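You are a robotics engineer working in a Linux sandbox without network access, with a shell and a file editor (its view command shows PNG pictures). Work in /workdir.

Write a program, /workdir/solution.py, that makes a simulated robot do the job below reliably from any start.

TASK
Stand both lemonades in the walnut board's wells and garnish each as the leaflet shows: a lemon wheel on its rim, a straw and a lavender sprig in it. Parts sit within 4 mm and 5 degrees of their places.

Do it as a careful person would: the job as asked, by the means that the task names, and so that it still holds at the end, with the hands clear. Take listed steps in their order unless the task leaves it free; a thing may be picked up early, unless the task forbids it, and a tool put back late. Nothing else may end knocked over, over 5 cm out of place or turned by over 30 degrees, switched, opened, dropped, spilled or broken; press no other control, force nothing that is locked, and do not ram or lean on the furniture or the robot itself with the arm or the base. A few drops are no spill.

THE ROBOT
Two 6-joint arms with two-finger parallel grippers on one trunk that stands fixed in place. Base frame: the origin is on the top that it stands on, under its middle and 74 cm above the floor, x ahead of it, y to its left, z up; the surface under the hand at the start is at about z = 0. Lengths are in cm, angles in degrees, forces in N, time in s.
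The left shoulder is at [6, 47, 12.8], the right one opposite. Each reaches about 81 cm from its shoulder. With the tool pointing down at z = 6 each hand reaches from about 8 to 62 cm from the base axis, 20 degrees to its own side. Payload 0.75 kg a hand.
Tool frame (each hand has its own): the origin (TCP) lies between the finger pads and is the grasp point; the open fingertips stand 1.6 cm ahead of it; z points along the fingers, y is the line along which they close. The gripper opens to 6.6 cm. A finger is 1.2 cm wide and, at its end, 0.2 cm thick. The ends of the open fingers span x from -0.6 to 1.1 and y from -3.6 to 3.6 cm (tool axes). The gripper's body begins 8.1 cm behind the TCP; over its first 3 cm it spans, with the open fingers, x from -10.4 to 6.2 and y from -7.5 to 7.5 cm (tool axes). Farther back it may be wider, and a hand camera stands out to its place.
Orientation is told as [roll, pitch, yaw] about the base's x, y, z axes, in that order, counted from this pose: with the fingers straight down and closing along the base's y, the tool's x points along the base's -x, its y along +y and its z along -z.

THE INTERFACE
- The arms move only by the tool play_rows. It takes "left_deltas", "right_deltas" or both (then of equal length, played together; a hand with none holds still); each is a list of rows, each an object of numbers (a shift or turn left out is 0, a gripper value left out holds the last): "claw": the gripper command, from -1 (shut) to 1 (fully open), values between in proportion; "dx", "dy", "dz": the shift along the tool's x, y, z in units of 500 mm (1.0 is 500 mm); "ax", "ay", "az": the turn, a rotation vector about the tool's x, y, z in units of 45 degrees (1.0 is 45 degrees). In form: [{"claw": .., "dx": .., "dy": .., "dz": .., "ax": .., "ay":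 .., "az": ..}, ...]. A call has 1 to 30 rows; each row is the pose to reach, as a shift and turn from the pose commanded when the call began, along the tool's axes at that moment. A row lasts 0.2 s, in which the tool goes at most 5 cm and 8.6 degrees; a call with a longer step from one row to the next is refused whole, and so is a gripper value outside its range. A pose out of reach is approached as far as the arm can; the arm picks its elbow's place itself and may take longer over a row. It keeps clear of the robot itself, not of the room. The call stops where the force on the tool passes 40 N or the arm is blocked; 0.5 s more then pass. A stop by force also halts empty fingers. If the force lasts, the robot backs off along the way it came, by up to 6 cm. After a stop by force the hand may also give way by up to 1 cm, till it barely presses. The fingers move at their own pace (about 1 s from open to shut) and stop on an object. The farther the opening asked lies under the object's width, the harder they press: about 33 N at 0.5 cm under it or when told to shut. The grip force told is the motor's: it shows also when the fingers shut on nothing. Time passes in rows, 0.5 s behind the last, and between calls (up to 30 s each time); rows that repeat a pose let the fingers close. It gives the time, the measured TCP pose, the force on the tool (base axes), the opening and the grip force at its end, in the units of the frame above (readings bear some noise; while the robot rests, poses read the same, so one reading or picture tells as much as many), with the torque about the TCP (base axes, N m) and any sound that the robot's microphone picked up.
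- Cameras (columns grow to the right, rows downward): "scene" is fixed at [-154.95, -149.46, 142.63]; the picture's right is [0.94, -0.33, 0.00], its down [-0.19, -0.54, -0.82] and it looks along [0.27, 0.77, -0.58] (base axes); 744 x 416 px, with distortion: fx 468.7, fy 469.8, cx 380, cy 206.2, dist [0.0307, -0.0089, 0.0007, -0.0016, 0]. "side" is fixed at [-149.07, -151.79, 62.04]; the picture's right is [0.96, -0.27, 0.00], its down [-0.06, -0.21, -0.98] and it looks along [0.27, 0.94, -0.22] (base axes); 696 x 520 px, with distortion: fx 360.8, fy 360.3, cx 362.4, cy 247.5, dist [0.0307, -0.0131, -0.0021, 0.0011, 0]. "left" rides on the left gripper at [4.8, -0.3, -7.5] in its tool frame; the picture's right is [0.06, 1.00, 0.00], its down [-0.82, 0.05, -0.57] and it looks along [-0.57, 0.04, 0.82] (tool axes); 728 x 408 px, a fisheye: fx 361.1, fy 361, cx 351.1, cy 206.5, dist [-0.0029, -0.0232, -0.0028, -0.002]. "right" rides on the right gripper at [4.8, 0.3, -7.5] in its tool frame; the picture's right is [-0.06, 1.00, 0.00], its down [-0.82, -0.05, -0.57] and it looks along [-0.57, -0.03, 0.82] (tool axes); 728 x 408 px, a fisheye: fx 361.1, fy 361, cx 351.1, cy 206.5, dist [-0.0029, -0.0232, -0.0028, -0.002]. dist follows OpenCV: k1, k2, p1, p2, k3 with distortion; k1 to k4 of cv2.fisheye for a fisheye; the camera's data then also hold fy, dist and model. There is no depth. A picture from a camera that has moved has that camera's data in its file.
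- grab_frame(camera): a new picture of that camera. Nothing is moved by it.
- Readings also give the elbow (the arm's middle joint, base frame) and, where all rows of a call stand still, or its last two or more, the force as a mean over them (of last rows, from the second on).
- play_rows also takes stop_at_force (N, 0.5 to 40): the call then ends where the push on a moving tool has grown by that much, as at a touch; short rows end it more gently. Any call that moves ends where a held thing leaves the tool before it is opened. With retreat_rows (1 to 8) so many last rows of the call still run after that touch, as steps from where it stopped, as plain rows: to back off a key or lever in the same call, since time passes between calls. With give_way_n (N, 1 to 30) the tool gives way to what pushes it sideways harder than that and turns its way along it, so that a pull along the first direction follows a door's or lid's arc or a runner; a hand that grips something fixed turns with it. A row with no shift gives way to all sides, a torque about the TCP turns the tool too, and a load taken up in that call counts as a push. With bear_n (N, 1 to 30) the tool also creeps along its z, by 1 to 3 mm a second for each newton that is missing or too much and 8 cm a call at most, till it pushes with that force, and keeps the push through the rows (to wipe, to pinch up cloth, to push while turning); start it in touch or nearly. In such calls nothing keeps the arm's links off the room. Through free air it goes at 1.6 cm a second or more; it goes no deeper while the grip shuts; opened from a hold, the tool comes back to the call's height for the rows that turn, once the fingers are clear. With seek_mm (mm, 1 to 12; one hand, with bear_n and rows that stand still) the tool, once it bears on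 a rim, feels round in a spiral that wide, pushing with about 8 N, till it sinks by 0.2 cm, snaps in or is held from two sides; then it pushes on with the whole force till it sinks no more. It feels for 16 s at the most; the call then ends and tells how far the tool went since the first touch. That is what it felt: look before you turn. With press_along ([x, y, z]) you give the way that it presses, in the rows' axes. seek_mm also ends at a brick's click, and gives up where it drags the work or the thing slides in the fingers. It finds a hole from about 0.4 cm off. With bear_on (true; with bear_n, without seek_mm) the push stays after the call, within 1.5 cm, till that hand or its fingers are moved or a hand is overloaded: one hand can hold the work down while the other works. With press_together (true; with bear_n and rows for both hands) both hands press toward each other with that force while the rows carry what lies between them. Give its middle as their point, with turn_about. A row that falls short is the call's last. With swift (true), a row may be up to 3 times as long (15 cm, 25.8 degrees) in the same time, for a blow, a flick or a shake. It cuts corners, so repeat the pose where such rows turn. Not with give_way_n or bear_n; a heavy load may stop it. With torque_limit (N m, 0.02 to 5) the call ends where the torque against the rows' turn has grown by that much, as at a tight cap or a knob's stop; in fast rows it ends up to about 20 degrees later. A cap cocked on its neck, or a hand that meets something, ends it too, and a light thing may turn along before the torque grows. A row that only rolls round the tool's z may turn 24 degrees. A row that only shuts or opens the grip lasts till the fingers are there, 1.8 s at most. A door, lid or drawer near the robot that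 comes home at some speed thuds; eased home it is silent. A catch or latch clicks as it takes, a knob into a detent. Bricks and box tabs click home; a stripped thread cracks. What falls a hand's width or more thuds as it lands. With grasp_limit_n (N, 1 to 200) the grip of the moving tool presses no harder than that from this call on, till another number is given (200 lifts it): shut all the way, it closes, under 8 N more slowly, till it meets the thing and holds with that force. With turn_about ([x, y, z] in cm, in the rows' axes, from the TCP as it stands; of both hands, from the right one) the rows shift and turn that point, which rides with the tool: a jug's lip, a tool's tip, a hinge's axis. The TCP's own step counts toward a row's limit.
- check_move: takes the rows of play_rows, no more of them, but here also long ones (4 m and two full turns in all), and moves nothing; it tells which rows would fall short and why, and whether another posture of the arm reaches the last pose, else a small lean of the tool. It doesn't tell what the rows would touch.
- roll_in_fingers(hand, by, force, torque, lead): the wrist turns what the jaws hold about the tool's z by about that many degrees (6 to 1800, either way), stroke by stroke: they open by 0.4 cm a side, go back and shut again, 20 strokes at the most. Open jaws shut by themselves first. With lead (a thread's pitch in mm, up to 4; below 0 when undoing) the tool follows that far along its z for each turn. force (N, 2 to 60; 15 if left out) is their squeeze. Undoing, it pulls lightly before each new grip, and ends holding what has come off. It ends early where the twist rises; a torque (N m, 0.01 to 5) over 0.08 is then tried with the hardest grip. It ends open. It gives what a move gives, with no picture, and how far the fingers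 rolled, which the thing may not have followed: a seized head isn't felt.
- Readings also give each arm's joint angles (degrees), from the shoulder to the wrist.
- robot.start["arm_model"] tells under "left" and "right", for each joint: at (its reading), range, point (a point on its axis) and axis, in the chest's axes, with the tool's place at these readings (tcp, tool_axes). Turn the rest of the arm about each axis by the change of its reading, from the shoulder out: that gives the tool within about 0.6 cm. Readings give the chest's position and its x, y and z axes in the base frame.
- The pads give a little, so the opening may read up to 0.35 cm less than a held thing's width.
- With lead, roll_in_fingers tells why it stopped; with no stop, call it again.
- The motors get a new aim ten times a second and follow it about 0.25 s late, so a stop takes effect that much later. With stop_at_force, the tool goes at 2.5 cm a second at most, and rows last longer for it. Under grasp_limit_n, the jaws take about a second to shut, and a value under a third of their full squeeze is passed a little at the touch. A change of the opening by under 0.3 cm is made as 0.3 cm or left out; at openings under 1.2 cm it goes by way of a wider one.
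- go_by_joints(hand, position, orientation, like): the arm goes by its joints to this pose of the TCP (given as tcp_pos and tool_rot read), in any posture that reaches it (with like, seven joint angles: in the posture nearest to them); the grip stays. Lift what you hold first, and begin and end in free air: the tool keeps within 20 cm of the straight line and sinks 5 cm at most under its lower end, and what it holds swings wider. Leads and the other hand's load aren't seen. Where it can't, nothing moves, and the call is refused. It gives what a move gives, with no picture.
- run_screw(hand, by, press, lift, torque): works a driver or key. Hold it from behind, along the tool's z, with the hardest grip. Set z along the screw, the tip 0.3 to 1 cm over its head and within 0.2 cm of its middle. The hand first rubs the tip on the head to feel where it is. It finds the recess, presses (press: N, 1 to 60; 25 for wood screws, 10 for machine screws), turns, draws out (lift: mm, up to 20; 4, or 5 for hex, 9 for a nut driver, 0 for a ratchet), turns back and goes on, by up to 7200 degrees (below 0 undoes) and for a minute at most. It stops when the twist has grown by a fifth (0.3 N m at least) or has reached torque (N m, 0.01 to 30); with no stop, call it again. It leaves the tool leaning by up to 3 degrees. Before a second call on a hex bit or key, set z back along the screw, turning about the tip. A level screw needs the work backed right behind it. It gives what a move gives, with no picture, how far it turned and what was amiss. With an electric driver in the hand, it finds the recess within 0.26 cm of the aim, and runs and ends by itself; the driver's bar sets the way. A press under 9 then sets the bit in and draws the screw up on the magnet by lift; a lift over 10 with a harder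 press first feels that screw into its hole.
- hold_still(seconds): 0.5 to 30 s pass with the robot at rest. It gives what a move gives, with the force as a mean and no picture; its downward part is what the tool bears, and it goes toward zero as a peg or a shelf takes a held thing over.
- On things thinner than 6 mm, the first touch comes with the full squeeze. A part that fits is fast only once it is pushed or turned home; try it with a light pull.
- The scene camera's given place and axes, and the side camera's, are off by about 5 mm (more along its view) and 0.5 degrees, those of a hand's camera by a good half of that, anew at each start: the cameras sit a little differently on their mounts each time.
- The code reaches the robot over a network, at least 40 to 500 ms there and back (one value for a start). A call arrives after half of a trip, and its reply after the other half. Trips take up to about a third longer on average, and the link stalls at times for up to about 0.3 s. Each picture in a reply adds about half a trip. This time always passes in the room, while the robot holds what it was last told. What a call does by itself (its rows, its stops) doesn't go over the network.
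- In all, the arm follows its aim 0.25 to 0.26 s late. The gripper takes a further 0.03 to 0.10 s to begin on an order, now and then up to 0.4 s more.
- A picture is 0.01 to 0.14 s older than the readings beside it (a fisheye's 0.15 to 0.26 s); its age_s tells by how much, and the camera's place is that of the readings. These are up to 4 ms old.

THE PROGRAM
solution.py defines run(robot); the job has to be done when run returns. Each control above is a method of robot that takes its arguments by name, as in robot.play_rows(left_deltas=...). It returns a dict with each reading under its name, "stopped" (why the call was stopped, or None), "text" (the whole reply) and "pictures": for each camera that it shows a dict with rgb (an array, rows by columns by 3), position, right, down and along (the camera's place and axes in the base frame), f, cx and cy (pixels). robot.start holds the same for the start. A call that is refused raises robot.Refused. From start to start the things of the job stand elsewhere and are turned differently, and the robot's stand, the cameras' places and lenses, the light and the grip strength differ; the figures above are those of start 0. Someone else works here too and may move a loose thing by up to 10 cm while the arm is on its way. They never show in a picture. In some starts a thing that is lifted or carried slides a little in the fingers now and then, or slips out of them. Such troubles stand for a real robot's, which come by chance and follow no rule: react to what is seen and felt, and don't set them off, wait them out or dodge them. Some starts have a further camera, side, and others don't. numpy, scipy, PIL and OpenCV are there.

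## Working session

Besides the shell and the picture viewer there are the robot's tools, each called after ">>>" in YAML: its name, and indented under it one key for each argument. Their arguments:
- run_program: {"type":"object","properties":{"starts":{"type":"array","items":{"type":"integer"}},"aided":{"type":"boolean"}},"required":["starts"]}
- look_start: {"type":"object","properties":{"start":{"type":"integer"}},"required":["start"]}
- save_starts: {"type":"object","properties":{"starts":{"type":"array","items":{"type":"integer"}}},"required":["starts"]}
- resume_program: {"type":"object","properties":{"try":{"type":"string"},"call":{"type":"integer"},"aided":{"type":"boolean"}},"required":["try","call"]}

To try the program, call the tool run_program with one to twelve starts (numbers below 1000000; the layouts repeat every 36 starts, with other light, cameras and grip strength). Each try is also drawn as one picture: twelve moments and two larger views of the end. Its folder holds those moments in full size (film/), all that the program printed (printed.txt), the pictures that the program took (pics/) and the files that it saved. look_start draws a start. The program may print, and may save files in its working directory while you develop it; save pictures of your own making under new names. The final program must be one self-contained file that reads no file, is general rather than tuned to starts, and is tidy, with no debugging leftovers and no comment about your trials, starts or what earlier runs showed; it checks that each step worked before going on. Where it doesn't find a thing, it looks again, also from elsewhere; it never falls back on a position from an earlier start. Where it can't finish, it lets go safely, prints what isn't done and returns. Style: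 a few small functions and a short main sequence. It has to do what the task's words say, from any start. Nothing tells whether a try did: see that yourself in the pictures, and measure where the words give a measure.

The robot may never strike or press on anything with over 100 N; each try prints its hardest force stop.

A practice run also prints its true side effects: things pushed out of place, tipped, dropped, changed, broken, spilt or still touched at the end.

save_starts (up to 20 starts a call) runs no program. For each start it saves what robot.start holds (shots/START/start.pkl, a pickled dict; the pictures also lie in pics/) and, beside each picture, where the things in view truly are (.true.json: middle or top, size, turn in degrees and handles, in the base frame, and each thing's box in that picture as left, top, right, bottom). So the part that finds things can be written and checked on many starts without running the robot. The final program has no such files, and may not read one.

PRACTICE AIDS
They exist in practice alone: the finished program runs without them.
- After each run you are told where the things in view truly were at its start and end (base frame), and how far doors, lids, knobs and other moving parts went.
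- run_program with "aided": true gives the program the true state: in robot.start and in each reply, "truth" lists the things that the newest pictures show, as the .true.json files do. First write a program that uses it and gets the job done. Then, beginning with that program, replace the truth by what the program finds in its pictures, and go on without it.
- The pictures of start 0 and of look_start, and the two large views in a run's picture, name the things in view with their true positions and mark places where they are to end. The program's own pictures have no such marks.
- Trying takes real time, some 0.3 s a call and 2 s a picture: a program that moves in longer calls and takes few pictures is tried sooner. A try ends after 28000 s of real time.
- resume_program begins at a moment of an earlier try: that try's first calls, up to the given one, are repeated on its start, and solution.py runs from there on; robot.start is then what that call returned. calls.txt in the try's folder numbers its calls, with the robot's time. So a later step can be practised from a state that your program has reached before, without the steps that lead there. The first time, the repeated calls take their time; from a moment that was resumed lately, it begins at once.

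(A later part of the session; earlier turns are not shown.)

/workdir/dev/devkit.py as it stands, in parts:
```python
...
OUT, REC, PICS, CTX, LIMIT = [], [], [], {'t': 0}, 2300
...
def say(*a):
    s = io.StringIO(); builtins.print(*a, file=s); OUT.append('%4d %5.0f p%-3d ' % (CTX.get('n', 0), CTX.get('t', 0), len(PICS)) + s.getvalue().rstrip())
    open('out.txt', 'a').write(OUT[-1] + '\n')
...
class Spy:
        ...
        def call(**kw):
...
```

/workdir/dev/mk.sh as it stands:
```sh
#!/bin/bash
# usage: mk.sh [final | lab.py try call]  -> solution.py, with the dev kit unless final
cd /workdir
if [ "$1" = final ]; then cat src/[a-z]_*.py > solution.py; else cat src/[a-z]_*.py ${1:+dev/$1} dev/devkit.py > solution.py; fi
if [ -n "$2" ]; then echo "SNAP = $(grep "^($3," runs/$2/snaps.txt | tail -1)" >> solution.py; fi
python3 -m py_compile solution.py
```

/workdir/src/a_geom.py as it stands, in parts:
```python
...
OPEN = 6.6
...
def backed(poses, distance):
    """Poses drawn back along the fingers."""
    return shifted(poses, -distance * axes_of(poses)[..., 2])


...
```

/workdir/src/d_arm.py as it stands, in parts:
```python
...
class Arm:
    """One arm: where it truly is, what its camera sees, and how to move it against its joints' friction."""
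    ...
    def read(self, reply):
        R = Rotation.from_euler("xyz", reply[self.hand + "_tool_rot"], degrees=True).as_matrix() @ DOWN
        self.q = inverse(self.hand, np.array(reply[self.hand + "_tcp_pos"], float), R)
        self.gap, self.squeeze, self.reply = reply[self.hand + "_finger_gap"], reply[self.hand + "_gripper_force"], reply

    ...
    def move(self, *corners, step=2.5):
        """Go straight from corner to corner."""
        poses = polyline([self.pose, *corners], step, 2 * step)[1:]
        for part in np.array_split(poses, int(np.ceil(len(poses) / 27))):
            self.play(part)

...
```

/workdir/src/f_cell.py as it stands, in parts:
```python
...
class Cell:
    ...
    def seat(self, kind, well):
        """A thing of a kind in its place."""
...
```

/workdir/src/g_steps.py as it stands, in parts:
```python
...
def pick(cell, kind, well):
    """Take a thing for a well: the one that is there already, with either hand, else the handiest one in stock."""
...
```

```bash
cd /workdir; cat src/c_things.py | sed -n 1,250p
```

```text
# ---------------------------------------------------------------- things
# An outline is a list of curves: points, tangents, outward normals, and a function that tells how much a
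# spot looks like that edge (1 and more: enough). It gets at(map, pixels outward) and the pixels to a cm.

def rise(at, name, offset=0.0):
    """How much a map grows outward."""
    return at(name, offset + 0.8) - at(name, offset - 0.8)


def trough(at, name, half):
    """How much lower a map is in a stripe of some half width than on both sides of it."""
    return np.minimum(rise(at, name, half), -rise(at, name, -half))


def prism(eye, rim, normals, up, low, high, count=5):
    """The outline of a prism as an eye sees it."""
    facing, parts = dot(eye - rim, normals) > 0, []
    for height, out in ((low, -up), (high, up)):
        edge = facing != (dot(eye - height * up, out) > 0)
        parts.append((rim[edge] + height * up, np.cross(up, normals[edge]), np.where(facing[:, None], out, normals)[edge]))
    for i in np.flatnonzero(facing != np.roll(facing, 1)):
        parts.append(line(rim[i] + low * up, rim[i] + high * up, normals[i], count))
    return joined(parts)


def line(a, b, outward, count):
    return np.linspace(a, b, count + 2)[1:-1], np.tile(b - a, (count, 1)), np.tile(outward, (count, 1))


def joined(parts):
    return tuple(map(np.concatenate, zip(*parts)))


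def column(low, high, radius, step):
    """Balls [x, y, z, radius] along the z axis."""
    heights = np.linspace(low + radius, high - radius, int(np.ceil((high - low - 2 * radius) / step)) + 1)
    return np.c_[np.outer(heights, Z), np.full(len(heights), radius)]


class Thing:
    """A thing at a pose. Its p is the point by which it is gripped, GRIP above the origin of its shape.

    To find it: its HUE shows over the heights CORE, with RADIUS; at the start p is REST high, it is turned
    like one of TURNS and known to within SPREAD. A picture of it should show its MARKS. BALLS fill it.
    To take it: the HAND, opened WIDE, leans by one of PITCHES and TILTS, comes from one of SPINS, shuts toward
    GAP with FORCE and lifts it by LIFT; it may slide down by SLIDES. To set it: SEAT is the place of its origin
    (outward, back, up) from the middle of a glass's foot; the hand comes from one of SIDES, at their COSTS, halts
    at STAGES off that place and lets go DROP above it; it has to end within LEEWAY.
    """
    GRIP, FUZZ, TURNS, LOOSE = 0.0, 0.025, [np.eye(3)], spread(0.6, 3)
    WIDE, TILTS, SLIDES, COSTS = 3.0, [0], [0], 0
    SPINS = SIDES = np.arange(0, 360, 6)

    def __init__(self, p, R):
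        self.p, self.R = p, R

    def place(self, points):
        return self.p + (points - self.GRIP * Z) @ self.R.T

    def local(self, points):
        return (points - self.p) @ self.R + self.GRIP * Z

    def moved(self, change):
        return type(self)(self.p + change[:3], turn(change[3:]) @ self.R)

    def slid(self, up):
        return type(self)(self.p + up * self.R[:, 2], self.R)

    def carried(self, p, R):
        return type(self)(p + R @ self.p, R @ self.R)

    def seen_from(self, p, R):
        return type(self)(R.T @ (self.p - p), R.T @ self.R)

    def balls(self):
        return self.place(self.BALLS[:, :3]), self.BALLS[:, 3]

    def marks(self):
        return self.MARKS

    def stand(self):
        """What it stands in at the start, as [x, y, radius, bottom, top]."""
        return np.r_[self.p[:2], 0, 0, 0]

    def slumped(self, glass):
        """Other poses in which it may come to rest at a glass."""
        return []


class Fingers(Thing):
    """The open fingers, in tool axes."""

    def outline(self, eye):
        edges = zip(FINGER_EDGES, FINGER_EDGES[1:], (X, -Y, -Y), (14, 6, 16))
        curve = map(finger_points, joined(line(*edge) for edge in edges), (OPEN, 0, 0))
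        return [(*curve, lambda at, cm: 18 * rise(at, "blue") * (at("blue", -4) < 0.35))]


class Board(Thing):
    """The board, with its x toward the left well."""
    HALF, CORNER, TOP, FLOOR, WELLS, WELL_RADIUS = np.array([12.5, 6.0]), 2.58, 1.7, 0.8, np.outer([6, -6], X), 2.73
    BALLS = np.array([[x, y, -1.3, 3.0] for x in np.linspace(-9.8, 9.8, 6) for y in (-3.3, 0, 3.3)])
    MARKS = np.array([[x, y, 1.7] for x in (-12, 0, 12) for y in (-5.5, 5.5)])

    def rim(self, count):
        points = ring(count)[:, :2] * self.HALF
        points /= np.abs(points / self.HALF).max(1, keepdims=True)
        core = np.clip(points, self.CORNER - self.HALF, self.HALF - self.CORNER)
        normals = np.c_[unit(points - core), np.zeros(count)]
        return np.c_[core, np.zeros(count)] + self.CORNER * normals, normals

    def outline(self, eye):
        def edge(at, cm):
            wood = np.maximum(at("warm", -2.5), at("warm", -4.5)) - at("warm", 3) > 0.1
            return 22 * rise(at, "blue") * wood * (at("blue", 3) > 0.25)

        def well_edge(at, cm):
            return 11 * rise(at, "light") * (at("red", 2.5) > 0.1) * (at("red", -4) > 0.1) * (at("yellow", -4) > 0)

        curves = [(*prism(eye, *self.rim(140), Z, 0, self.TOP, 1), edge)]
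        for well in self.WELLS:
            far = ring(40)[dot(ring(40), unit(well - eye)) > 0.15]
            curves.append((well + self.TOP * Z + self.WELL_RADIUS * far, np.cross(Z, far), far, well_edge))
        return curves


class Glass(Thing):
    NAME, HUE, CORE, RADIUS, REST = "glass", "drink", (6, 11), 2.0, 11.5
    GRIP, HEIGHT, LEVEL, RIM = 11.5, 15.0, 11.15, 2.8
    BALLS, SPREAD = column(0, 15, 2.9, 2), spread((1, 1, 0.3), 0.2)
    MARKS = np.vstack([np.outer([0.5, 7], Z), 2.8 * ring(4) + 15 * Z])
    HAND, WIDE, PITCHES, FORCE, GAP, LIFT, SLIDES = "left", OPEN, (30, 22, 38, 46), 40, 4.95, 4.5, (0, 1.3, 2.6)
    SEAT, STAGES, DROP, LEEWAY = (0, 0, 0), np.outer([4.6, 1.2, 0.35], Z), -0.1, (0.6, 0.6, 0.5)

    def outline(self, eye):
        def rim(at, cm):
            outer, inner = (side * rise(at, "light", side * np.maximum(0.8, 0.09 * cm)) for side in (1, -1))
            return 9 * np.minimum(np.abs(outer), np.abs(inner)) * (outer * inner > 0)

        def wall(at, cm):
            beyond = np.max([np.hypot(6 * rise(at, "light", d), 16 * rise(at, "yellow", d)) for d in (2.5, 4)], 0)
            step = 16 * np.maximum(rise(at, "yellow"), 0) + 6 * np.abs(rise(at, "light"))
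            return step * (at("yellow", 2.5) > -0.05) - 0.7 * beyond

        points, along, outward = prism(eye, 2.6 * ring(36), ring(36), Z, 0, self.LEVEL, 14)
        points[:, :2] *= np.interp(points[:, 2:], [0, 10.5, self.LEVEL], [2.47, 2.7, 2.5]) / 2.6
        return [(self.HEIGHT * Z + self.RIM * ring(60), np.cross(Z, ring(60)), ring(60), rim), (points, along, outward, wall)]


class Wheel(Thing):
    """A lemon wheel about its middle, with y across its faces and the slit downward."""
    NAME, HUE, CORE, RADIUS, REST = "lemon wheel", "lemon", (0.6, 2.2), 0.8, 4.9
    GRIP, TURNS, TILTS, LOOSE = 1.7, about(Z, np.array([-60, 0, 60])), (0, -8, 8, -15, 15), spread(0.6, 0.8)
    SPINS = SIDES = np.array([0, 180])
    BALLS = np.array([[2 * np.cos(a), 0, 2 * np.sin(a), 0.5] for a in np.radians(np.arange(0, 360, 20))])
    SPREAD, MARKS = spread((1, 1, 0.3), (0.5, 0.5, 20)), np.array([[2.4, 0, 0], [-2.4, 0, 0], [0, 0, -2], [0, 0, 0]])
    HAND, PITCHES, FORCE, GAP, LIFT = "right", (35, 28, 42, 20, 50, 10, 58, 0), 5, 0.35, 4.5
    SEAT, STAGES, DROP, LEEWAY = (2.8, 0, 14.6), np.outer([5, 3.3, 0.5], Z), -0.05, (0.45, 0.36, 0.5)

    def stand(self):
        return np.r_[(self.p + 3.3 * self.R[:, 0] * np.sign(self.R[0, 0]))[:2], 4.8, 0, 3.6]

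    def outline(self, eye):
        def edge(at, cm):
            return -7 * rise(at, "yellow") * (at("yellow", -2) > 0.4) * (at("red", -2) < 0.35)

        normals = ring(60)[:, [0, 2, 1]]
        curve = prism(eye, 2.5 * normals, normals, Y, -0.35, 0.35)
        curves = [(*(part[(np.abs(curve[0][:, 0]) > 0.6) | (curve[0][:, 2] > 0)] for part in curve), edge)]
        if abs(unit(eye)[1]) > 0.5:
            face = 0.35 * np.sign(eye[1]) * Y
            curves.append((*joined(line(face + [0.2 * s, 0, -1.9], face + [0.2 * s, 0, 0.2], -s * X, 7) for s in (1, -1)), edge))
        return curves


class Stick(Thing):
    """A thing that stays on its foot only if it is let go just so. Its risk weighs how far foot and top are off."""
    PITCHES = 55, 48, 62, 40
    STAGES = np.array([(-5.4, 0, 4), (-5.4, 0, 0.6), (-5.4, 0, 15.5), (0, -0.5, 15.5), (0, -0.5, 1.7)])

    def sunk(self):
        """How much of its length is hidden in the drink, or in what it stands in."""
        foot = self.place(0 * Z)[2]
        return np.clip(((12.2 if foot > 1.4 else 7) - foot) / self.R[2, 2], 0, 12)

    def marks(self):
        return self.MARKS[self.MARKS[:, 2] >= self.sunk()]

    def slumped(self, glass):
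        foot = self.place(0 * Z)
        axes = unit(glass.place(2.3 * ring(12) + glass.HEIGHT * Z) - foot)
        return [type(self)(foot + self.GRIP * axis, swing(self.R[:, 2], axis) @ self.R) for axis in axes]


class Straw(Stick):
    NAME, HUE, CORE, RADIUS, REST = "straw", "copper", (7, 19.5), 0.3, 18.9
    GRIP, LENGTH = 18.3, 20.0
    BALLS, SPREAD, MARKS = column(0, 20, 0.45, 1), spread((1, 1, 0.3), 0.7), np.outer([0, 4, 8, 11, 14, 17], Z)
    HAND, FORCE, GAP, LIFT = "right", 12, 0.35, 6.5
    SEAT, DROP, LEEWAY = (-0.6, 0.66, 1.2), 0.45, (0.38, 0.38, 1.5)

    @staticmethod
    def risk(foot, top):
        return max(*np.abs(top) / (0.1, 0.1, 0.14), np.hypot(*(top - foot)[:2]) / 0.14)

    def bare(self):
        return BareStraw(self.p, self.R)

    def stand(self):
        return np.r_[self.p[:2], 4, 0, 5]

    def outline(self, eye):
        def edge(at, cm):
            return -8 * rise(at, "warm") * (at("red", -np.maximum(1.5, 0.15 * cm)) > 0.22)

        return [(*prism(eye, 0.4 * ring(16), ring(16), Z, self.sunk(), self.LENGTH, 40), edge)]


class Sprig(Stick):
    """Its stem is too thin to stand on, so its head is leant on the straw's top, their axes TOUCH apart.

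    It slides off unless foot, head and straw are in line. The fingers point along that line, to catch it if it does.
    """
    NAME, HUE, CORE, RADIUS, REST = "lavender sprig", "bloom", (20.3, 21.9), 0.4, 20.5
    GRIP, LENGTH, TOUCH, FUZZ = 21.6, 23.0, 1.06, 0.08
    TURNS, SIDES = about(Z, np.arange(0, 360, 60)) @ about(Y, 23), np.arange(216, 325, 6)
    COSTS = ((SIDES - 270) / 15) ** 2
    BALLS, SPREAD = np.vstack([column(0, 17.7, 0.3, 1), column(17.7, 23, 0.6, 1)]), spread((1, 1, 0.3), (3, 3, 25))
    MARKS = np.outer([0, 2, 7, 11, 15, 17, 19], Z)
    HAND, FORCE, GAP, LIFT = "left", 4, 0.83, 9.5
    SEAT, DROP, LEEWAY = (-0.6, -0.95, 1.2), 0.2, (0.55, 0.55, 1.5)

    @staticmethod
    def risk(foot, top):
        return max(*np.abs(top) / (0.1, 0.08, 0.12), abs(foot[1]) / 0.12, abs(1.5 * top[0] - foot[0]) / 0.08)

    def bare(self):
        return BareStem(self.p, self.R)

    def stand(self):
        return np.r_[self.place(4.9 * Z)[:2], 2.8, 0, 7]

    def outline(self, eye):
        def head(at, cm):
            inside = np.mean([at("yellow", d * cm) for d in (-0.4, -0.2, 0, 0.2, 0.4)], 0)
            return 9 * (np.minimum(at("yellow", -0.75 * cm), at("yellow", 0.75 * cm)) - inside) * (inside < -0.08)

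        def stem(at, cm):
```

```bash
cd /workdir; ls runs | tail -30; grep -h "grip 0" runs/043_*/out.txt | awk '{print $(NF-2), $NF}' | sort -n | awk '{printf "%s/%s ", $1, $2} END {print ""}'; echo; grep -h "grip 0" runs/045_*/out.txt | awk '{print $(NF-2), $NF}' | sort -n | awk '{printf "%s/%s ", $1, $2} END {print ""}'; diff old/src_0300/d_arm.py src/d_arm.py; diff old/src_0300/c_things.py src/c_things.py
```

```text
038_start29
039_start29
040_start29
041_start29
042_start29
043_start1
043_start11
043_start15
043_start2
043_start20
043_start26
043_start31
043_start32
043_start34
043_start35
043_start5
043_start8
044_start11
045_start1
045_start15
045_start19
045_start20
045_start26
045_start30
045_start31
045_start32
045_start34
045_start5
045_start7
045_start8
0.42/4.6 0.42/6.1 0.43/7.1 0.45/6.4 0.47/7.0 0.51/5.2 0.51/5.4 0.51/5.9 0.53/5.9 0.53/6.6 0.55/5.5 0.55/6.1 0.55/7.7 0.56/6.1 0.59/10.9 0.6/12.2 0.6/12.5 0.61/4.9 0.61/8.1 0.62/10.9 0.62/22.9 0.63/10.0 0.63/6.7 0.63/6.8 0.65/23.7 0.66/15.6 0.66/16.9 0.66/18.3 0.66/18.7 0.66/19.0 0.66/24.0 0.66/25.8 0.66/25.9 0.66/26.3 0.66/27.8 0.66/5.1 0.67/20.2 0.67/21.2 0.67/21.6 0.67/21.6 0.67/22.8 0.67/25.8 0.68/16.4 0.68/17.5 0.68/18.9 0.68/19.3 0.68/19.4 0.68/21.7 0.68/26.1 0.69/20.4 0.7/11.2 0.7/15.9 0.7/16.6 0.74/22.4 0.81/16.4 0.82/11.7 0.82/19.0 0.82/21.3 0.82/25.0 0.84/14.5 0.84/15.1 0.84/19.4 0.84/25.2 0.85/17.2 0.85/17.4 0.85/24.1 0.85/9.4 0.86/13.1 0.86/22.2 0.88/10.0 0.89/4.0 0.89/4.7 0.9/3.6 0.9/4.5 0.9/4.9 0.9/5.9 0.92/3.2 0.92/3.4 0.92/4.6 0.93/3.2 0.93/3.7 0.93/3.8 0.93/3.9 0.93/4.8 0.94/2.9 0.94/3.5 0.94/3.6 0.94/3.8 0.94/4.0 0.94/4.7 0.94/5.3 0.95/2.3 0.95/2.9 0.95/3.9 0.97/3.0 0.97/3.3 0.99/3.6 1.0/3.6 1.01/3.4 1.01/3.9 1.05/1.8 1.05/2.5 1.05/2.5 1.05/2.9 1.05/4.1 1.06/2.9 1.06/4.9 1.08/2.2 5.5/31.0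 5.51/23.7 5.51/24.8 5.53/21.5 5.54/21.2 5.54/24.2 5.54/32.6 5.54/32.9 5.54/33.1 5.55/25.0 5.55/26.9 5.56/32.5 5.57/32.6 5.58/27.3 5.58/31.1 5.58/32.8 5.58/32.8 5.59/22.8 5.6/21.8 5.6/31.2 5.6/31.2 5.6/32.5 5.61/22.9 5.62/21.4 

0.25/32.4 0.25/32.9 0.42/3.7 0.43/6.8 0.44/4.8 0.44/5.4 0.45/6.9 0.46/4.2 0.46/6.5 0.47/6.7 0.47/7.2 0.48/5.6 0.48/5.6 0.48/5.8 0.49/7.4 0.51/5.5 0.51/5.5 0.51/6.8 0.54/4.6 0.54/5.5 0.62/26.8 0.62/6.0 0.63/7.6 0.63/8.5 0.65/21.9 0.65/23.4 0.65/26.4 0.65/6.9 0.66/16.8 0.66/17.9 0.66/22.0 0.66/22.3 0.66/23.7 0.66/24.3 0.66/25.3 0.67/18.2 0.67/19.6 0.67/20.6 0.67/21.6 0.67/21.8 0.67/21.9 0.67/22.6 0.67/23.1 0.67/23.6 0.67/25.1 0.68/15.2 0.68/15.6 0.68/17.8 0.68/18.5 0.68/18.6 0.68/23.3 0.7/15.2 0.76/0.1 0.78/24.8 0.8/0.0 0.82/18.8 0.82/22.0 0.82/26.8 0.82/27.5 0.82/31.1 0.83/0.1 0.84/21.7 0.84/27.5 0.85/14.0 0.85/7.5 0.85/8.2 0.86/10.3 0.86/12.0 0.86/7.6 0.86/7.7 0.86/7.9 0.87/5.2 0.87/6.3 0.87/6.9 0.87/8.6 0.88/4.2 0.89/9.5 0.92/2.8 0.92/2.9 0.93/2.9 0.94/2.6 0.94/3.3 0.94/4.0 0.94/4.5 0.94/8.3 0.95/3.5 0.95/4.7 0.96/4.0 0.97/3.7 0.97/4.0 0.97/4.0 0.97/4.0 0.97/4.7 0.98/5.6 0.98/5.8 0.99/3.8 1.0/4.8 1.01/4.1 1.07/2.2 1.09/1.8 1.22/0.2 1.23/0.1 1.24/0.0 1.24/0.0 1.41/0.0 5.51/23.7 5.51/24.2 5.51/32.5 5.53/21.6 5.54/29.7 5.54/32.5 5.55/24.8 5.55/27.0 5.56/28.9 5.57/32.4 5.58/26.3 5.58/28.1 5.58/29.1 5.58/30.2 5.58/30.2 5.58/30.8 5.58/31.8 5.58/31.9 5.58/32.8 5.59/32.0 5.59/33.0 5.6/21.7 5.6/30.2 5.6/32.3 5.61/23.5 
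38c38
<         self.gap, self.reply = reply[self.hand + "_finger_gap"], reply
---
>         self.gap, self.squeeze, self.reply = reply[self.hand + "_finger_gap"], reply[self.hand + "_gripper_force"], reply
81c81
<         if self.held and (self.gap < self.held.GAPS[0] or "left the tool" in (self.reply["stopped"] or "")):
---
>         if self.held and (self.squeeze < 0.8 or "left the tool" in (self.reply["stopped"] or "")):
47,50c47,50
<     To take it: the HAND, opened WIDE, leans by one of PITCHES and TILTS, comes from one of SPINS, squeezes with
<     FORCE to one of the GAPS and lifts it by LIFT; it may slide down by SLIDES. To set it: SEAT is the place of its
<     origin (outward, back, up) from the middle of a glass's foot; the hand comes from one of SIDES, halts at STAGES
<     off that place and lets go DROP above it; it has to end within LEEWAY.
---
>     To take it: the HAND, opened WIDE, leans by one of PITCHES and TILTS, comes from one of SPINS, shuts toward
>     GAP with FORCE and lifts it by LIFT; it may slide down by SLIDES. To set it: SEAT is the place of its origin
>     (outward, back, up) from the middle of a glass's foot; the hand comes from one of SIDES, at their COSTS, halts
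>     at STAGES off that place and lets go DROP above it; it has to end within LEEWAY.
53c53
<     WIDE, TILTS, SLIDES = 3.0, [0], [0]
---
>     WIDE, TILTS, SLIDES, COSTS = 3.0, [0], [0], 0
134c134
<     HAND, WIDE, PITCHES, FORCE, GAPS, LIFT, SLIDES = "left", OPEN, (30, 22, 38, 46), 40, (5.1, 6.0), 4.5, (0, 1.3, 2.6)
---
>     HAND, WIDE, PITCHES, FORCE, GAP, LIFT, SLIDES = "left", OPEN, (30, 22, 38, 46), 40, 4.95, 4.5, (0, 1.3, 2.6)
159c159
<     HAND, PITCHES, FORCE, GAPS, LIFT = "right", (35, 28, 42, 20, 50, 10, 58, 0), 5, (0.35, 0.9), 4.5
---
>     HAND, PITCHES, FORCE, GAP, LIFT = "right", (35, 28, 42, 20, 50, 10, 58, 0), 5, 0.35, 4.5
201c201
<     HAND, FORCE, GAPS, LIFT = "right", 12, (0.45, 1.0), 6.5
---
>     HAND, FORCE, GAP, LIFT = "right", 12, 0.35, 6.5
224c224
<     It rolls off unless foot, head and straw are in line. The fingers open along that line, so as not to upset it.
---
>     It slides off unless foot, head and straw are in line. The fingers point along that line, to catch it if it does.
227,228c227,229
<     GRIP, LENGTH, TOUCH, FUZZ = 21.6, 23.0, 1.08, 0.08
<     TURNS, SIDES = about(Z, np.arange(0, 360, 60)) @ about(Y, 23), np.array([0, 180])
---
>     GRIP, LENGTH, TOUCH, FUZZ = 21.6, 23.0, 1.06, 0.08
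>     TURNS, SIDES = about(Z, np.arange(0, 360, 60)) @ about(Y, 23), np.arange(216, 325, 6)
>     COSTS = ((SIDES - 270) / 15) ** 2
231,232c232,233
<     HAND, FORCE, GAPS, LIFT = "left", 3, (0.7, 1.4), 9.5
<     SEAT, DROP, LEEWAY = (-0.6, -0.95, 1.2), 0.27, (0.55, 0.55, 1.5)
---
>     HAND, FORCE, GAP, LIFT = "left", 4, 0.83, 9.5
>     SEAT, DROP, LEEWAY = (-0.6, -0.95, 1.2), 0.2, (0.55, 0.55, 1.5)
236c237
<         return max(*np.abs(top) / (0.14, 0.08, 0.12), abs(foot[1]) / 0.15, abs(1.5 * top[0] - foot[0]) / 0.03)
---
>         return max(*np.abs(top) / (0.1, 0.08, 0.12), abs(foot[1]) / 0.12, abs(1.5 * top[0] - foot[0]) / 0.08)
```

```bash
cd /workdir; cat dev/lab8.py; cat dev/lab9.py | head -40; cat src/f_cell.py | sed -n 1,200p
```

```text
def extra(cell):
    rnd = np.random.default_rng(int(CTX['t'] * 10)); cell.setbacks.clear()
    while CTX['t'] < LIMIT - 60:
        if not open_parts(cell):
            if len(cell.sound(*KINDS)) < 8 or CTX['t'] > LIMIT - 230: return
            cell.setbacks.clear(); well = int(rnd.integers(2)); cell.verdicts[Sprig, well] = False; say('EXTRA', well)
        kind, well = open_parts(cell)[0]
        trouble = attempt(advance, cell, kind, well)
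        if trouble: cell.setbacks[kind, well] += 1; attempt(recover, cell, kind, trouble)


def _stances(arm, held, thing, spins, way, obstacles, whim=0, _old=stances):
    if spins is not Sprig.SIDES: return _old(arm, held, thing, spins, way, obstacles, whim)
    out = []
    for dev in (0, 8, 16, 24, 32, 40, 48):
        out += [(c + 0.3 * dev, t) for c, t in _old(arm, held, thing, np.array([270 + dev, 270 - dev]), way, obstacles, whim)]
    return sorted(out, key=lambda x: x[0])[:3]
stances = _stances
Sprig.DROP = 0.2


def across(held, view):
    cells = grid((-1.5, -1.3), (1.5, 1.3), 0.02)
    points = held.place(19.3 * Z) + cells[..., :1] * Y + cells[..., 1:] * held.R[:, 2]
    px = view.pixels(view.tool[0] + points @ view.tool[1].T)
    w = view.at('bloom', px).mean(1); w = np.maximum(w - 0.15, 0)
    pts = held.place(16.9 * Z) + cells[..., :1] * Y + 0.4 * cells[..., 1:] * held.R[:, 2]
    c = view.at('copper', view.pixels(view.tool[0] + pts @ view.tool[1].T)).mean(1) > 0.4
    return w @ cells[:, 0, 0] / w.sum(), (cells[c, 0, 0].min() + cells[c, 0, 0].max()) / 2 if c.any() else np.nan


def lab(cell):
    arm = cell.arms['left']; well = LAB_WELL
    pick(cell, Sprig, well)
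    def experiment(cell, arm):
        held, t = arm.held, arm.held.carried(*arm.tool); p0, R0 = arm.tool; pose0 = arm.pose
        reach = cell.placed[Straw, well].place(20 * Z) - t.place(0 * Z)
        say('dev', wrap(arm.pose[3] - bearing(reach)), 'pose', arm.pose, 'lean', np.degrees(t.R[:2, 2]))
        REC.append(dict(tag='cage', views=[], held=_td(held), log=[]));log = REC[-1]['log']
        arm.held = None
        def see(text):
            v = arm.look(); a, s = across(held, v); c = (arm.tool[0] - p0) @ R0[:, 1]; T = true_one('Sprig', t.place(11 * Z)); S = true_one('Straw', t.place(11 * Z))
            log.append(dict(_vd(v), text=text, t=CTX['t']))
            say(f'{text:8s} gap {arm.gap:.2f} N {arm.reply["left_gripper_force"]:.1f} hand {c:5.2f} head {a:5.2f} abs {a + c:5.2f} straw {s + c:5.2f} | {T["centre"]} t{T["tilt"]} y{T["yaw"]} | {S["centre"]} t{S["tilt"]}')
            return T['tilt']
        see('held')
        arm.grip(1.35); see('first'); arm.call('hold_still', seconds=3); see('later')
        arm.grip(1.75); see('open'); arm.call('hold_still', seconds=3); see('later')
        for c in (0.06, 0.12, 0.18, 0.24, 0.3, 0.2, 0.1, 0, -0.06, -0.12, -0.18, -0.24, -0.3, -0.2, -0.1, 0):


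# ---------------------------------------------------------------- the work place

LEFT_WELL, RIGHT_WELL = 0, 1
REGIONS = {"left": ((-14, -12), (46, 48)), "right": ((-14, -48), (48, 12))}  # where each hand's things may stand


class Cell:
    """Both arms and all that is known about the things on the table."""

    def __init__(self, robot):
        self.arms = {hand: Arm(robot, hand) for hand in SIDE}
        self.board, self.stock, self.stands = None, [], []
        self.placed, self.verdicts, self.setbacks = {}, {}, Counter()  # by kind and well

    def other(self, arm):
        return next(other for other in self.arms.values() if other is not arm)

    def screens(self, arm, *ignored):
        """What may stand in the line of sight of an arm's camera."""
        other, things = self.other(arm), [self.board, *self.stock, *self.placed.values()]
        balls = [other.balls(other.pose)] + [thing.balls() for thing in things if thing and thing not in ignored]
        return [MAST, *self.stands, *(as_obstacle(*each) for each in balls)]

    def obstacles(self, arm, *ignored):
        return [ARM_BASES, TABLE, LEAFLET_ZONE, *self.screens(arm, *ignored)]

    def park(self, arm):
        """Take a hand up and to its own side."""
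        side = SIDE[arm.hand]
        x, y, yaw, pitch = (27, 25, -40, arm.upright_pitch) if arm.held else (19, 38, -50, 10)
        goals = [np.array([x, y * side, z, yaw * side, pitch, 0.0]) for z in (33, 38)]
        if effort(arm.pose, goals[0]) > 2:
            travel(arm, goals, self.obstacles(arm))

    def rise(self, arm):
        """Take a hand straight up over all things, as far as that goes."""
        goals = [shifted(arm.pose, max(33 - arm.pose[2], 0) * (Z + share * arm.homeward)) for share in (0, 0.3, 0.6)]
        try:
            travel(arm, [goal for goal in goals if joint_room(arm, goal) > 0], self.obstacles(arm))
        except Trouble:
            self.park(arm)

    def sound(self, *kinds):
        """The parts of some kinds that are known to be in place, by kind and well."""
        return {key: self.placed[key] for key in product(kinds, (LEFT_WELL, RIGHT_WELL)) if self.verdicts.get(key)}

    def disturb(self, well, kinds=(Straw, Sprig)):
        """Work at a glass may have upset its garnish."""
        for kind in kinds:
            self.verdicts.pop((kind, well), None)

    def forget(self, thing):
        self.stock = [other for other in self.stock if other is not thing]
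        self.placed = {key: other for key, other in self.placed.items() if other is not thing}

    def note(self, thing):
        """Remember a thing that has left the fingers. Tells if that was at a place of its kind."""
        kind = type(thing)
        for well in (LEFT_WELL, RIGHT_WELL):
            if (kind, well) not in self.placed and (kind is Glass or (Glass, well) in self.placed):
                seat = self.seat(kind, well)
                off = thing.place(0 * Z) - seat.place(0 * Z)
                if np.hypot(*off[:2]) < 2.5:
                    self.placed[kind, well] = thing if off[2] < 0.5 else thing.moved(np.r_[-off[2] * Z, 0, 0, 0])
                    self.disturb(well)
                    return True
        self.stock.append(thing)
        return False

    def offset(self, well, parts):
        """A shift given as (outward, back, up) at a well."""
        return (np.array(parts) * [np.sign(Board.WELLS[well, 0]), -1, 1]) @ self.board.R.T

    def seat(self, kind, well):
        """A thing of a kind in its place."""
        middle = self.board.place(Board.WELLS[well]) if kind is Glass else self.placed[Glass, well].place(0 * Z)
        foot, R = np.r_[middle[:2], Board.FLOOR] + self.offset(well, kind.SEAT), self.board.R
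        if kind is Sprig:
            straw = self.placed[Straw, well] if self.verdicts.get((Straw, well)) else self.seat(Straw, well)
            reach = straw.place(Straw.LENGTH * Z) - foot
            R = swing(Z, unit(reach - Sprig.TOUCH * unit(reach * [1, 1, 0]))) @ about(Z, bearing(reach) + 90)
        return kind(foot + kind.GRIP * R[:, 2], R)


def first_sighting(cell, arm):
    """Look for the board from one high place after another."""
    side = SIDE[arm.hand]
    for pose in ([19, 26, 31, -88, -5, 0], [24, 22, 30, -80, -8, 0], [15, 24, 31, -95, -5, 0], [16, 34, 34, -85, 0, 0]):
        travel(arm, [np.array(pose, float) * [1, side, 1, side, 1, 1]], cell.obstacles(arm) + [UNSURVEYED])
        view = arm.look()
        sighting = sight_board(view, spot_board(view))
        if sighting:
            return view, sighting
    raise Trouble("the board is not to be seen")


def calibrate_arm(cell, arm, sightings, count=9):
    """Photograph the board from postures that differ as much as can be, and fit the arm's errors to that."""
    view, sighting = first_sighting(cell, arm)
    views = []
    for _ in range(2 * count):
        views.append(view)
        if sighting:
            sightings.append((arm, view.q, sighting[1]))
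            fit_mount(arm, views)
            cell.board = calibrate(list(cell.arms.values()), sightings, cell.board or sighting[0])
        if sum(owner is arm for owner, _, _ in sightings) >= count:
            return views
        obstacles = cell.obstacles(arm) + [UNSURVEYED]
        poses, _, seen = vantages(arm, cell.board.place(Board.MARKS), (36, 52), obstacles, cell.screens(arm))
        novelty = np.linalg.norm((arm.joints(poses)[:, None] - [v.q for v in views]) * [2, 1.5, 1, 1, 1, 0.4], axis=-1)
        travel_to_best(arm, poses, novelty.min(1) - 0.3 * effort(arm.pose, poses) + 100 * seen.sum(1), obstacles)
        view = arm.look()
        sighting = sight_board(view, [cell.board] + spot_board(view, 1))
    raise Trouble("the board was seen too seldom to calibrate the arm")


def get_ready(cell):
    """Calibrate both arms and find the things."""
    for arm in cell.arms.values():
        cell.park(arm)
    sightings, taken = [], []
    for arm in cell.arms.values():
        taken += [(arm, view) for view in calibrate_arm(cell, arm, sightings)]
        cell.park(arm)
    views = [arm.view_of(view.picture, view.q, view.gap) for arm, view in taken]
    for arm in cell.arms.values():
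        survey(cell, arm, views)
        cell.park(arm)


def look_round(cell, arm, views):
    """Take a picture, from above all things, of that part of the arm's side which the views show least."""
    cells = grid(*REGIONS[arm.hand], 5)[1:-1, 1:-1].reshape(-1, 2)
    points = np.c_[cells, RANDOM.uniform(5, 20, len(cells))]
    count = sum(view.shows(view.pixels(points)) * (np.linalg.norm(points - view.p, axis=1) < 50) for view in views)
    obstacles = cell.obstacles(arm) + [UNSURVEYED]
    poses, eyes, seen = vantages(arm, points, (25, 45), obstacles, [], 8000)
    fresh = np.min([np.linalg.norm(eyes - view.p, axis=1) for view in views] + [np.full(len(eyes), 15)], 0)
    travel_to_best(arm, poses, (seen / (1 + count) ** 2).sum(1) * fresh / (60 + effort(arm.pose, poses)), obstacles)
    return arm.look()


def find_stock(cell, kind, views):
    """The things of a kind that wait to be placed, as far as the views show them; and whether these are all."""
    known = [thing for thing in cell.placed.values() if type(thing) is kind]
    found = []
    for fit in spot(kind, views, *REGIONS[kind.HAND]):
        thing = fit.things[0]
        if quality(fit) > 0.3 and all(np.linalg.norm((thing.p - other.p)[:2]) > 3 for other in known + found):
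            found.append(thing)
    return found[:2 - len(known)], len(known + found) >= 2


def survey(cell, arm, views=()):
    """Find the things on an arm's side, with as many new pictures as it takes."""
    views, kinds = list(views), [kind for kind in KINDS if kind.HAND == arm.hand]
    for count in range(1, 11):
        views.append(look_round(cell, arm, views))
        if count >= 3:
            found, complete = zip(*(find_stock(cell, kind, views) for kind in kinds))
            if all(complete):
                break
    cell.stock = [thing for thing in cell.stock if thing.HAND != arm.hand] + sum(found, [])
    cell.stands += [thing.stand()[None] for thing in sum(found, [])]


def find_board(cell, arm):
    """Seek the board anew; what is in place on it goes along with it."""
    obstacles, old = cell.obstacles(arm) + [UNSURVEYED], cell.board
    poses, eyes, seen = vantages(arm, old.place(1.5 * Board.MARKS), (36, 52), obstacles, cell.screens(arm))
    travel_to_best(arm, poses, 30 * seen.sum(1) - angle_between(eyes - old.p, Z), obstacles)
    view = arm.look()
    fits = [measure([view], [guess], [STRAY, spread((2, 2, 0), (0, 0, 5))], (2, 1.2, 0.6, 0.3, 0.2))
            for guess in [old] + spot_board(view)]
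    fit = max(fits, key=quality)
    new = Board(fit.things[0].p, about(Z, wrap(bearing(fit.things[0].R[:, 0]), bearing(old.R[:, 0]), 180)))
    if quality(fit) > 0.35 and np.abs(new.place(Board.WELLS) - old.place(Board.WELLS)).max() > 0.7:
        cell.board = new
        cell.placed = {key: thing.seen_from(old.p, old.R).carried(new.p, new.R) for key, thing in cell.placed.items()}


def search(cell, kind):
    """Look again for the board, and for the things on the side of some kind if none is in that hand."""
    arm = cell.arms[kind.HAND]
    seeker = cell.other(arm) if arm.held else arm
    cell.rise(seeker)
    find_board(cell, seeker)
    if not arm.held:
        survey(cell, arm)
```

```bash
cd /workdir; cat > dev/lab10.py <<'EOF'


def assemble(cell):
    def raw(arm, gaps, force=None):
        rows = [{"claw": float(np.clip(2 * g / OPEN - 1, -1, 1))} for g in gaps]
        t0 = CTX['t']; arm.read(arm.call("play_rows", **{arm.hand + "_deltas": rows}, **({"grasp_limit_n": force} if force else {})))
        return '%.2f/%.1f(%.1fs)' % (arm.gap, arm.squeeze, CTX['t'] - t0)
    def wait(arm, s=0.5):
        arm.read(arm.call('hold_still', seconds=s)); return '%.2f/%.1f' % (arm.gap, arm.squeeze)
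    def free(arm):
        for a, b in ((3, .83), (3, .83), (1.75, .83), (.83, 1.35), (1.35, 1.75), (1.75, 1.0), (3, .5), (3, .35), (1.3, .9), (1.3, .9), (.9, .55), (.9, .55), (.9, .8), (3, 0)):
            say('FREE', arm.hand, a, b, raw(arm, [a] * 4, 200), raw(arm, [b] * 4), wait(arm))
        raw(arm, [6.6] * 4)
    def series(arm, kind, cmds, limit):
        for rep in range(3):
            for c in cmds:
                raw(arm, [3] * 2, 200); say('NOLIM', kind.__name__, c, raw(arm, [c] * 4), wait(arm), wait(arm, 2), '| open', raw(arm, [c + .5] * 4))
        for rep in range(3):
            for c in cmds[1:3]:
                raw(arm, [1.75] * 2, 200); say('NEAR ', kind.__name__, c, raw(arm, [c] * 4), wait(arm), wait(arm, 2))
        for rep in range(5):
            for start, n in ((3, 1), (3, 8), (1.75, 1), (6.6, 8)):
                raw(arm, [start] * 2, 200); say('LIM  ', kind.__name__, start, n, raw(arm, [0] * n, limit), wait(arm), wait(arm), wait(arm, 2))
        raw(arm, [3] * 2, 200)
    class Done(Exception): pass
    old = Arm.grip
    for kind, cmds, limit in ((Sprig, (1.05, .95, .85, .75), 3), (Wheel, (.6, .5, .42, .35), 5), (Straw, (.7, .6, .5, .4), 12)):
        arm = cell.arms[kind.HAND]
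        if kind is not Straw: free(arm)
        def grip(s, *gaps, force=None):
            if not force: return old(s, *gaps)
            series(s, kind, cmds, limit); s.move(backed(s.pose, 8), step=.8); raise Done
        Arm.grip = grip
        for well in (0, 1): cell.placed[Glass, well] = cell.seat(Glass, well)
        try: pick(cell, kind, 0)
        except Done: pass
        Arm.grip = old
    raise RuntimeError('end')
EOF
dev/mk.sh lab10.py
```

```text
(no output)
```

>>> run_program:
  starts: [8,30]
  aided: true

```text
start 8: the program ran to its end; ended at 1637 s after 838 calls; force stops 0; side effects: gn wheel1 broken; picture: runs/046_start8/film.png
truly, at the start (base frame, cm): walnut serving board middle [23.8, 0.3, 0.9], turned -67.0 degrees; slim lemonade glass middle [0.2, 19.8, 7.5], turned -96.0 degrees; slit lemon wheel middle [9.9, -24.8, 3.2], turned -30.0 degrees; copper straw middle [28.0, -19.5, 10.6], turned -118.0 degrees; cut lavender sprig middle [27.7, 19.5, 11.2], turned -91.0 degrees; slim lemonade glass middle [9.9, 24.4, 7.5], turned -85.0 degrees; slit lemon wheel middle [7.1, -29.6, 3.2], turned -30.0 degrees; copper straw middle [25.3, -24.4, 10.6], turned -118.0 degrees; cut lavender sprig middle [15.9, 31.7, 11.2], turned -108.0 degrees; leaflet middle [47.2, 5.1, 13.3], turned -93.0 degrees; bamboo straw holder middle [26.7, -22.0, 2.5], turned -118.0 degrees; white bud vase middle [27.1, 22.0, 3.5], turned -90.0 degrees; steel garnish dish middle [11.4, -28.9, 1.8], turned -120.0 degrees; white bud vase middle [15.5, 34.3, 3.5], turned -106.0 degrees
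truly, at the end (base frame, cm): walnut serving board middle [23.8, 0.3, 0.9], turned -67.0 degrees; slim lemonade glass middle [0.2, 19.8, 7.5], turned -96.0 degrees; slit lemon wheel middle [10.0, -24.8, 3.2], turned -30.0 degrees; copper straw middle [28.0, -19.6, 10.6], turned -119.0 degrees; cut lavender sprig middle [27.4, 19.9, 11.2], turned -95.0 degrees; slim lemonade glass middle [9.9, 24.4, 7.5], turned -85.0 degrees; slit lemon wheel middle [7.1, -29.6, 3.2], turned -30.0 degrees; copper straw middle [24.9, -25.0, 10.6], turned -113.0 degrees; cut lavender sprig middle [15.9, 31.7, 11.2], turned -108.0 degrees; bamboo straw holder middle [26.6, -22.1, 2.5], turned -119.0 degrees; steel garnish dish middle [11.4, -28.9, 1.8], turned -120.0 degrees; white bud vase middle [15.5, 34.3, 3.5], turned -106.0 degrees; white bud vase middle [26.9, 22.4, 3.5], turned -89.0 degrees
CRASH  838  1637 p41  Traceback (most recent call last):
  File "solution.py", line 1806, in run
    _run(Spy(robot)); say('JOB END')
    ~~~~^^^^^^^^^^^^
  File "solution.py", line 1639, in run
    assemble(cell)
    ~~~~~~~~^^^^^^
  File "solution.py", line 1687, in assemble
    raise RuntimeError('end')
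RuntimeError: end

start 30: the program ran to its end; ended at 1410 s after 828 calls; force stops 0; side effects: gn wheel1 broken; picture: runs/046_start30/film.png
truly, at the start (base frame, cm): walnut serving board middle [21.5, -1.9, 0.9], turned -77.0 degrees; slim lemonade glass middle [3.1, 10.6, 7.5], turned -122.0 degrees; slit lemon wheel middle [1.9, -21.8, 3.2], turned 7.0 degrees; copper straw middle [26.4, -21.7, 10.6], turned -99.0 degrees; cut lavender sprig middle [22.3, 22.3, 11.2], turned -88.0 degrees; slim lemonade glass middle [2.6, 20.7, 7.5], turned -112.0 degrees; slit lemon wheel middle [2.5, -27.4, 3.2], turned 7.0 degrees; copper straw middle [25.5, -27.2, 10.6], turned -99.0 degrees; cut lavender sprig middle [34.7, 30.6, 11.2], turned -71.0 degrees; leaflet middle [45.5, -9.9, 13.3], turned -83.0 degrees; bamboo straw holder middle [26.0, -24.4, 2.5], turned -99.0 degrees; white bud vase middle [21.5, 24.8, 3.5], turned -87.0 degrees; white bud vase middle [32.9, 32.5, 3.5], turned -69.0 degrees; steel garnish dish middle [5.5, -24.2, 1.8], turned -83.0 degrees
truly, at the end (base frame, cm): walnut serving board middle [21.5, -1.9, 0.9], turned -77.0 degrees; slim lemonade glass middle [3.1, 10.6, 7.5], turned -122.0 degrees; slit lemon wheel middle [1.8, -21.8, 3.2], turned 3.0 degrees; copper straw middle [27.3, -21.7, 10.6], turned -98.0 degrees; cut lavender sprig middle [22.5, 22.4, 11.2], turned -86.0 degrees; slim lemonade glass middle [2.6, 20.7, 7.5], turned -112.0 degrees; slit lemon wheel middle [2.5, -27.4, 3.2], turned 7.0 degrees; copper straw middle [26.6, -26.8, 10.6], turned -72.0 degrees; cut lavender sprig middle [34.7, 30.6, 11.2], turned -71.0 degrees; bamboo straw holder middle [26.5, -24.5, 2.5], turned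 -95.0 degrees; steel garnish dish middle [5.5, -24.2, 1.8], turned -83.0 degrees; white bud vase middle [21.5, 24.8, 3.5], turned -87.0 degrees; white bud vase middle [32.9, 32.5, 3.5], turned -69.0 degrees; leaflet middle [45.5, -9.9, 13.3], turned -83.0 degrees
CRASH  828  1410 p39  Traceback (most recent call last):
  File "solution.py", line 1806, in run
    _run(Spy(robot)); say('JOB END')
    ~~~~^^^^^^^^^^^^
  File "solution.py", line 1639, in run
    assemble(cell)
    ~~~~~~~~^^^^^^
  File "solution.py", line 1687, in assemble
    raise RuntimeError('end')
RuntimeError: end
```

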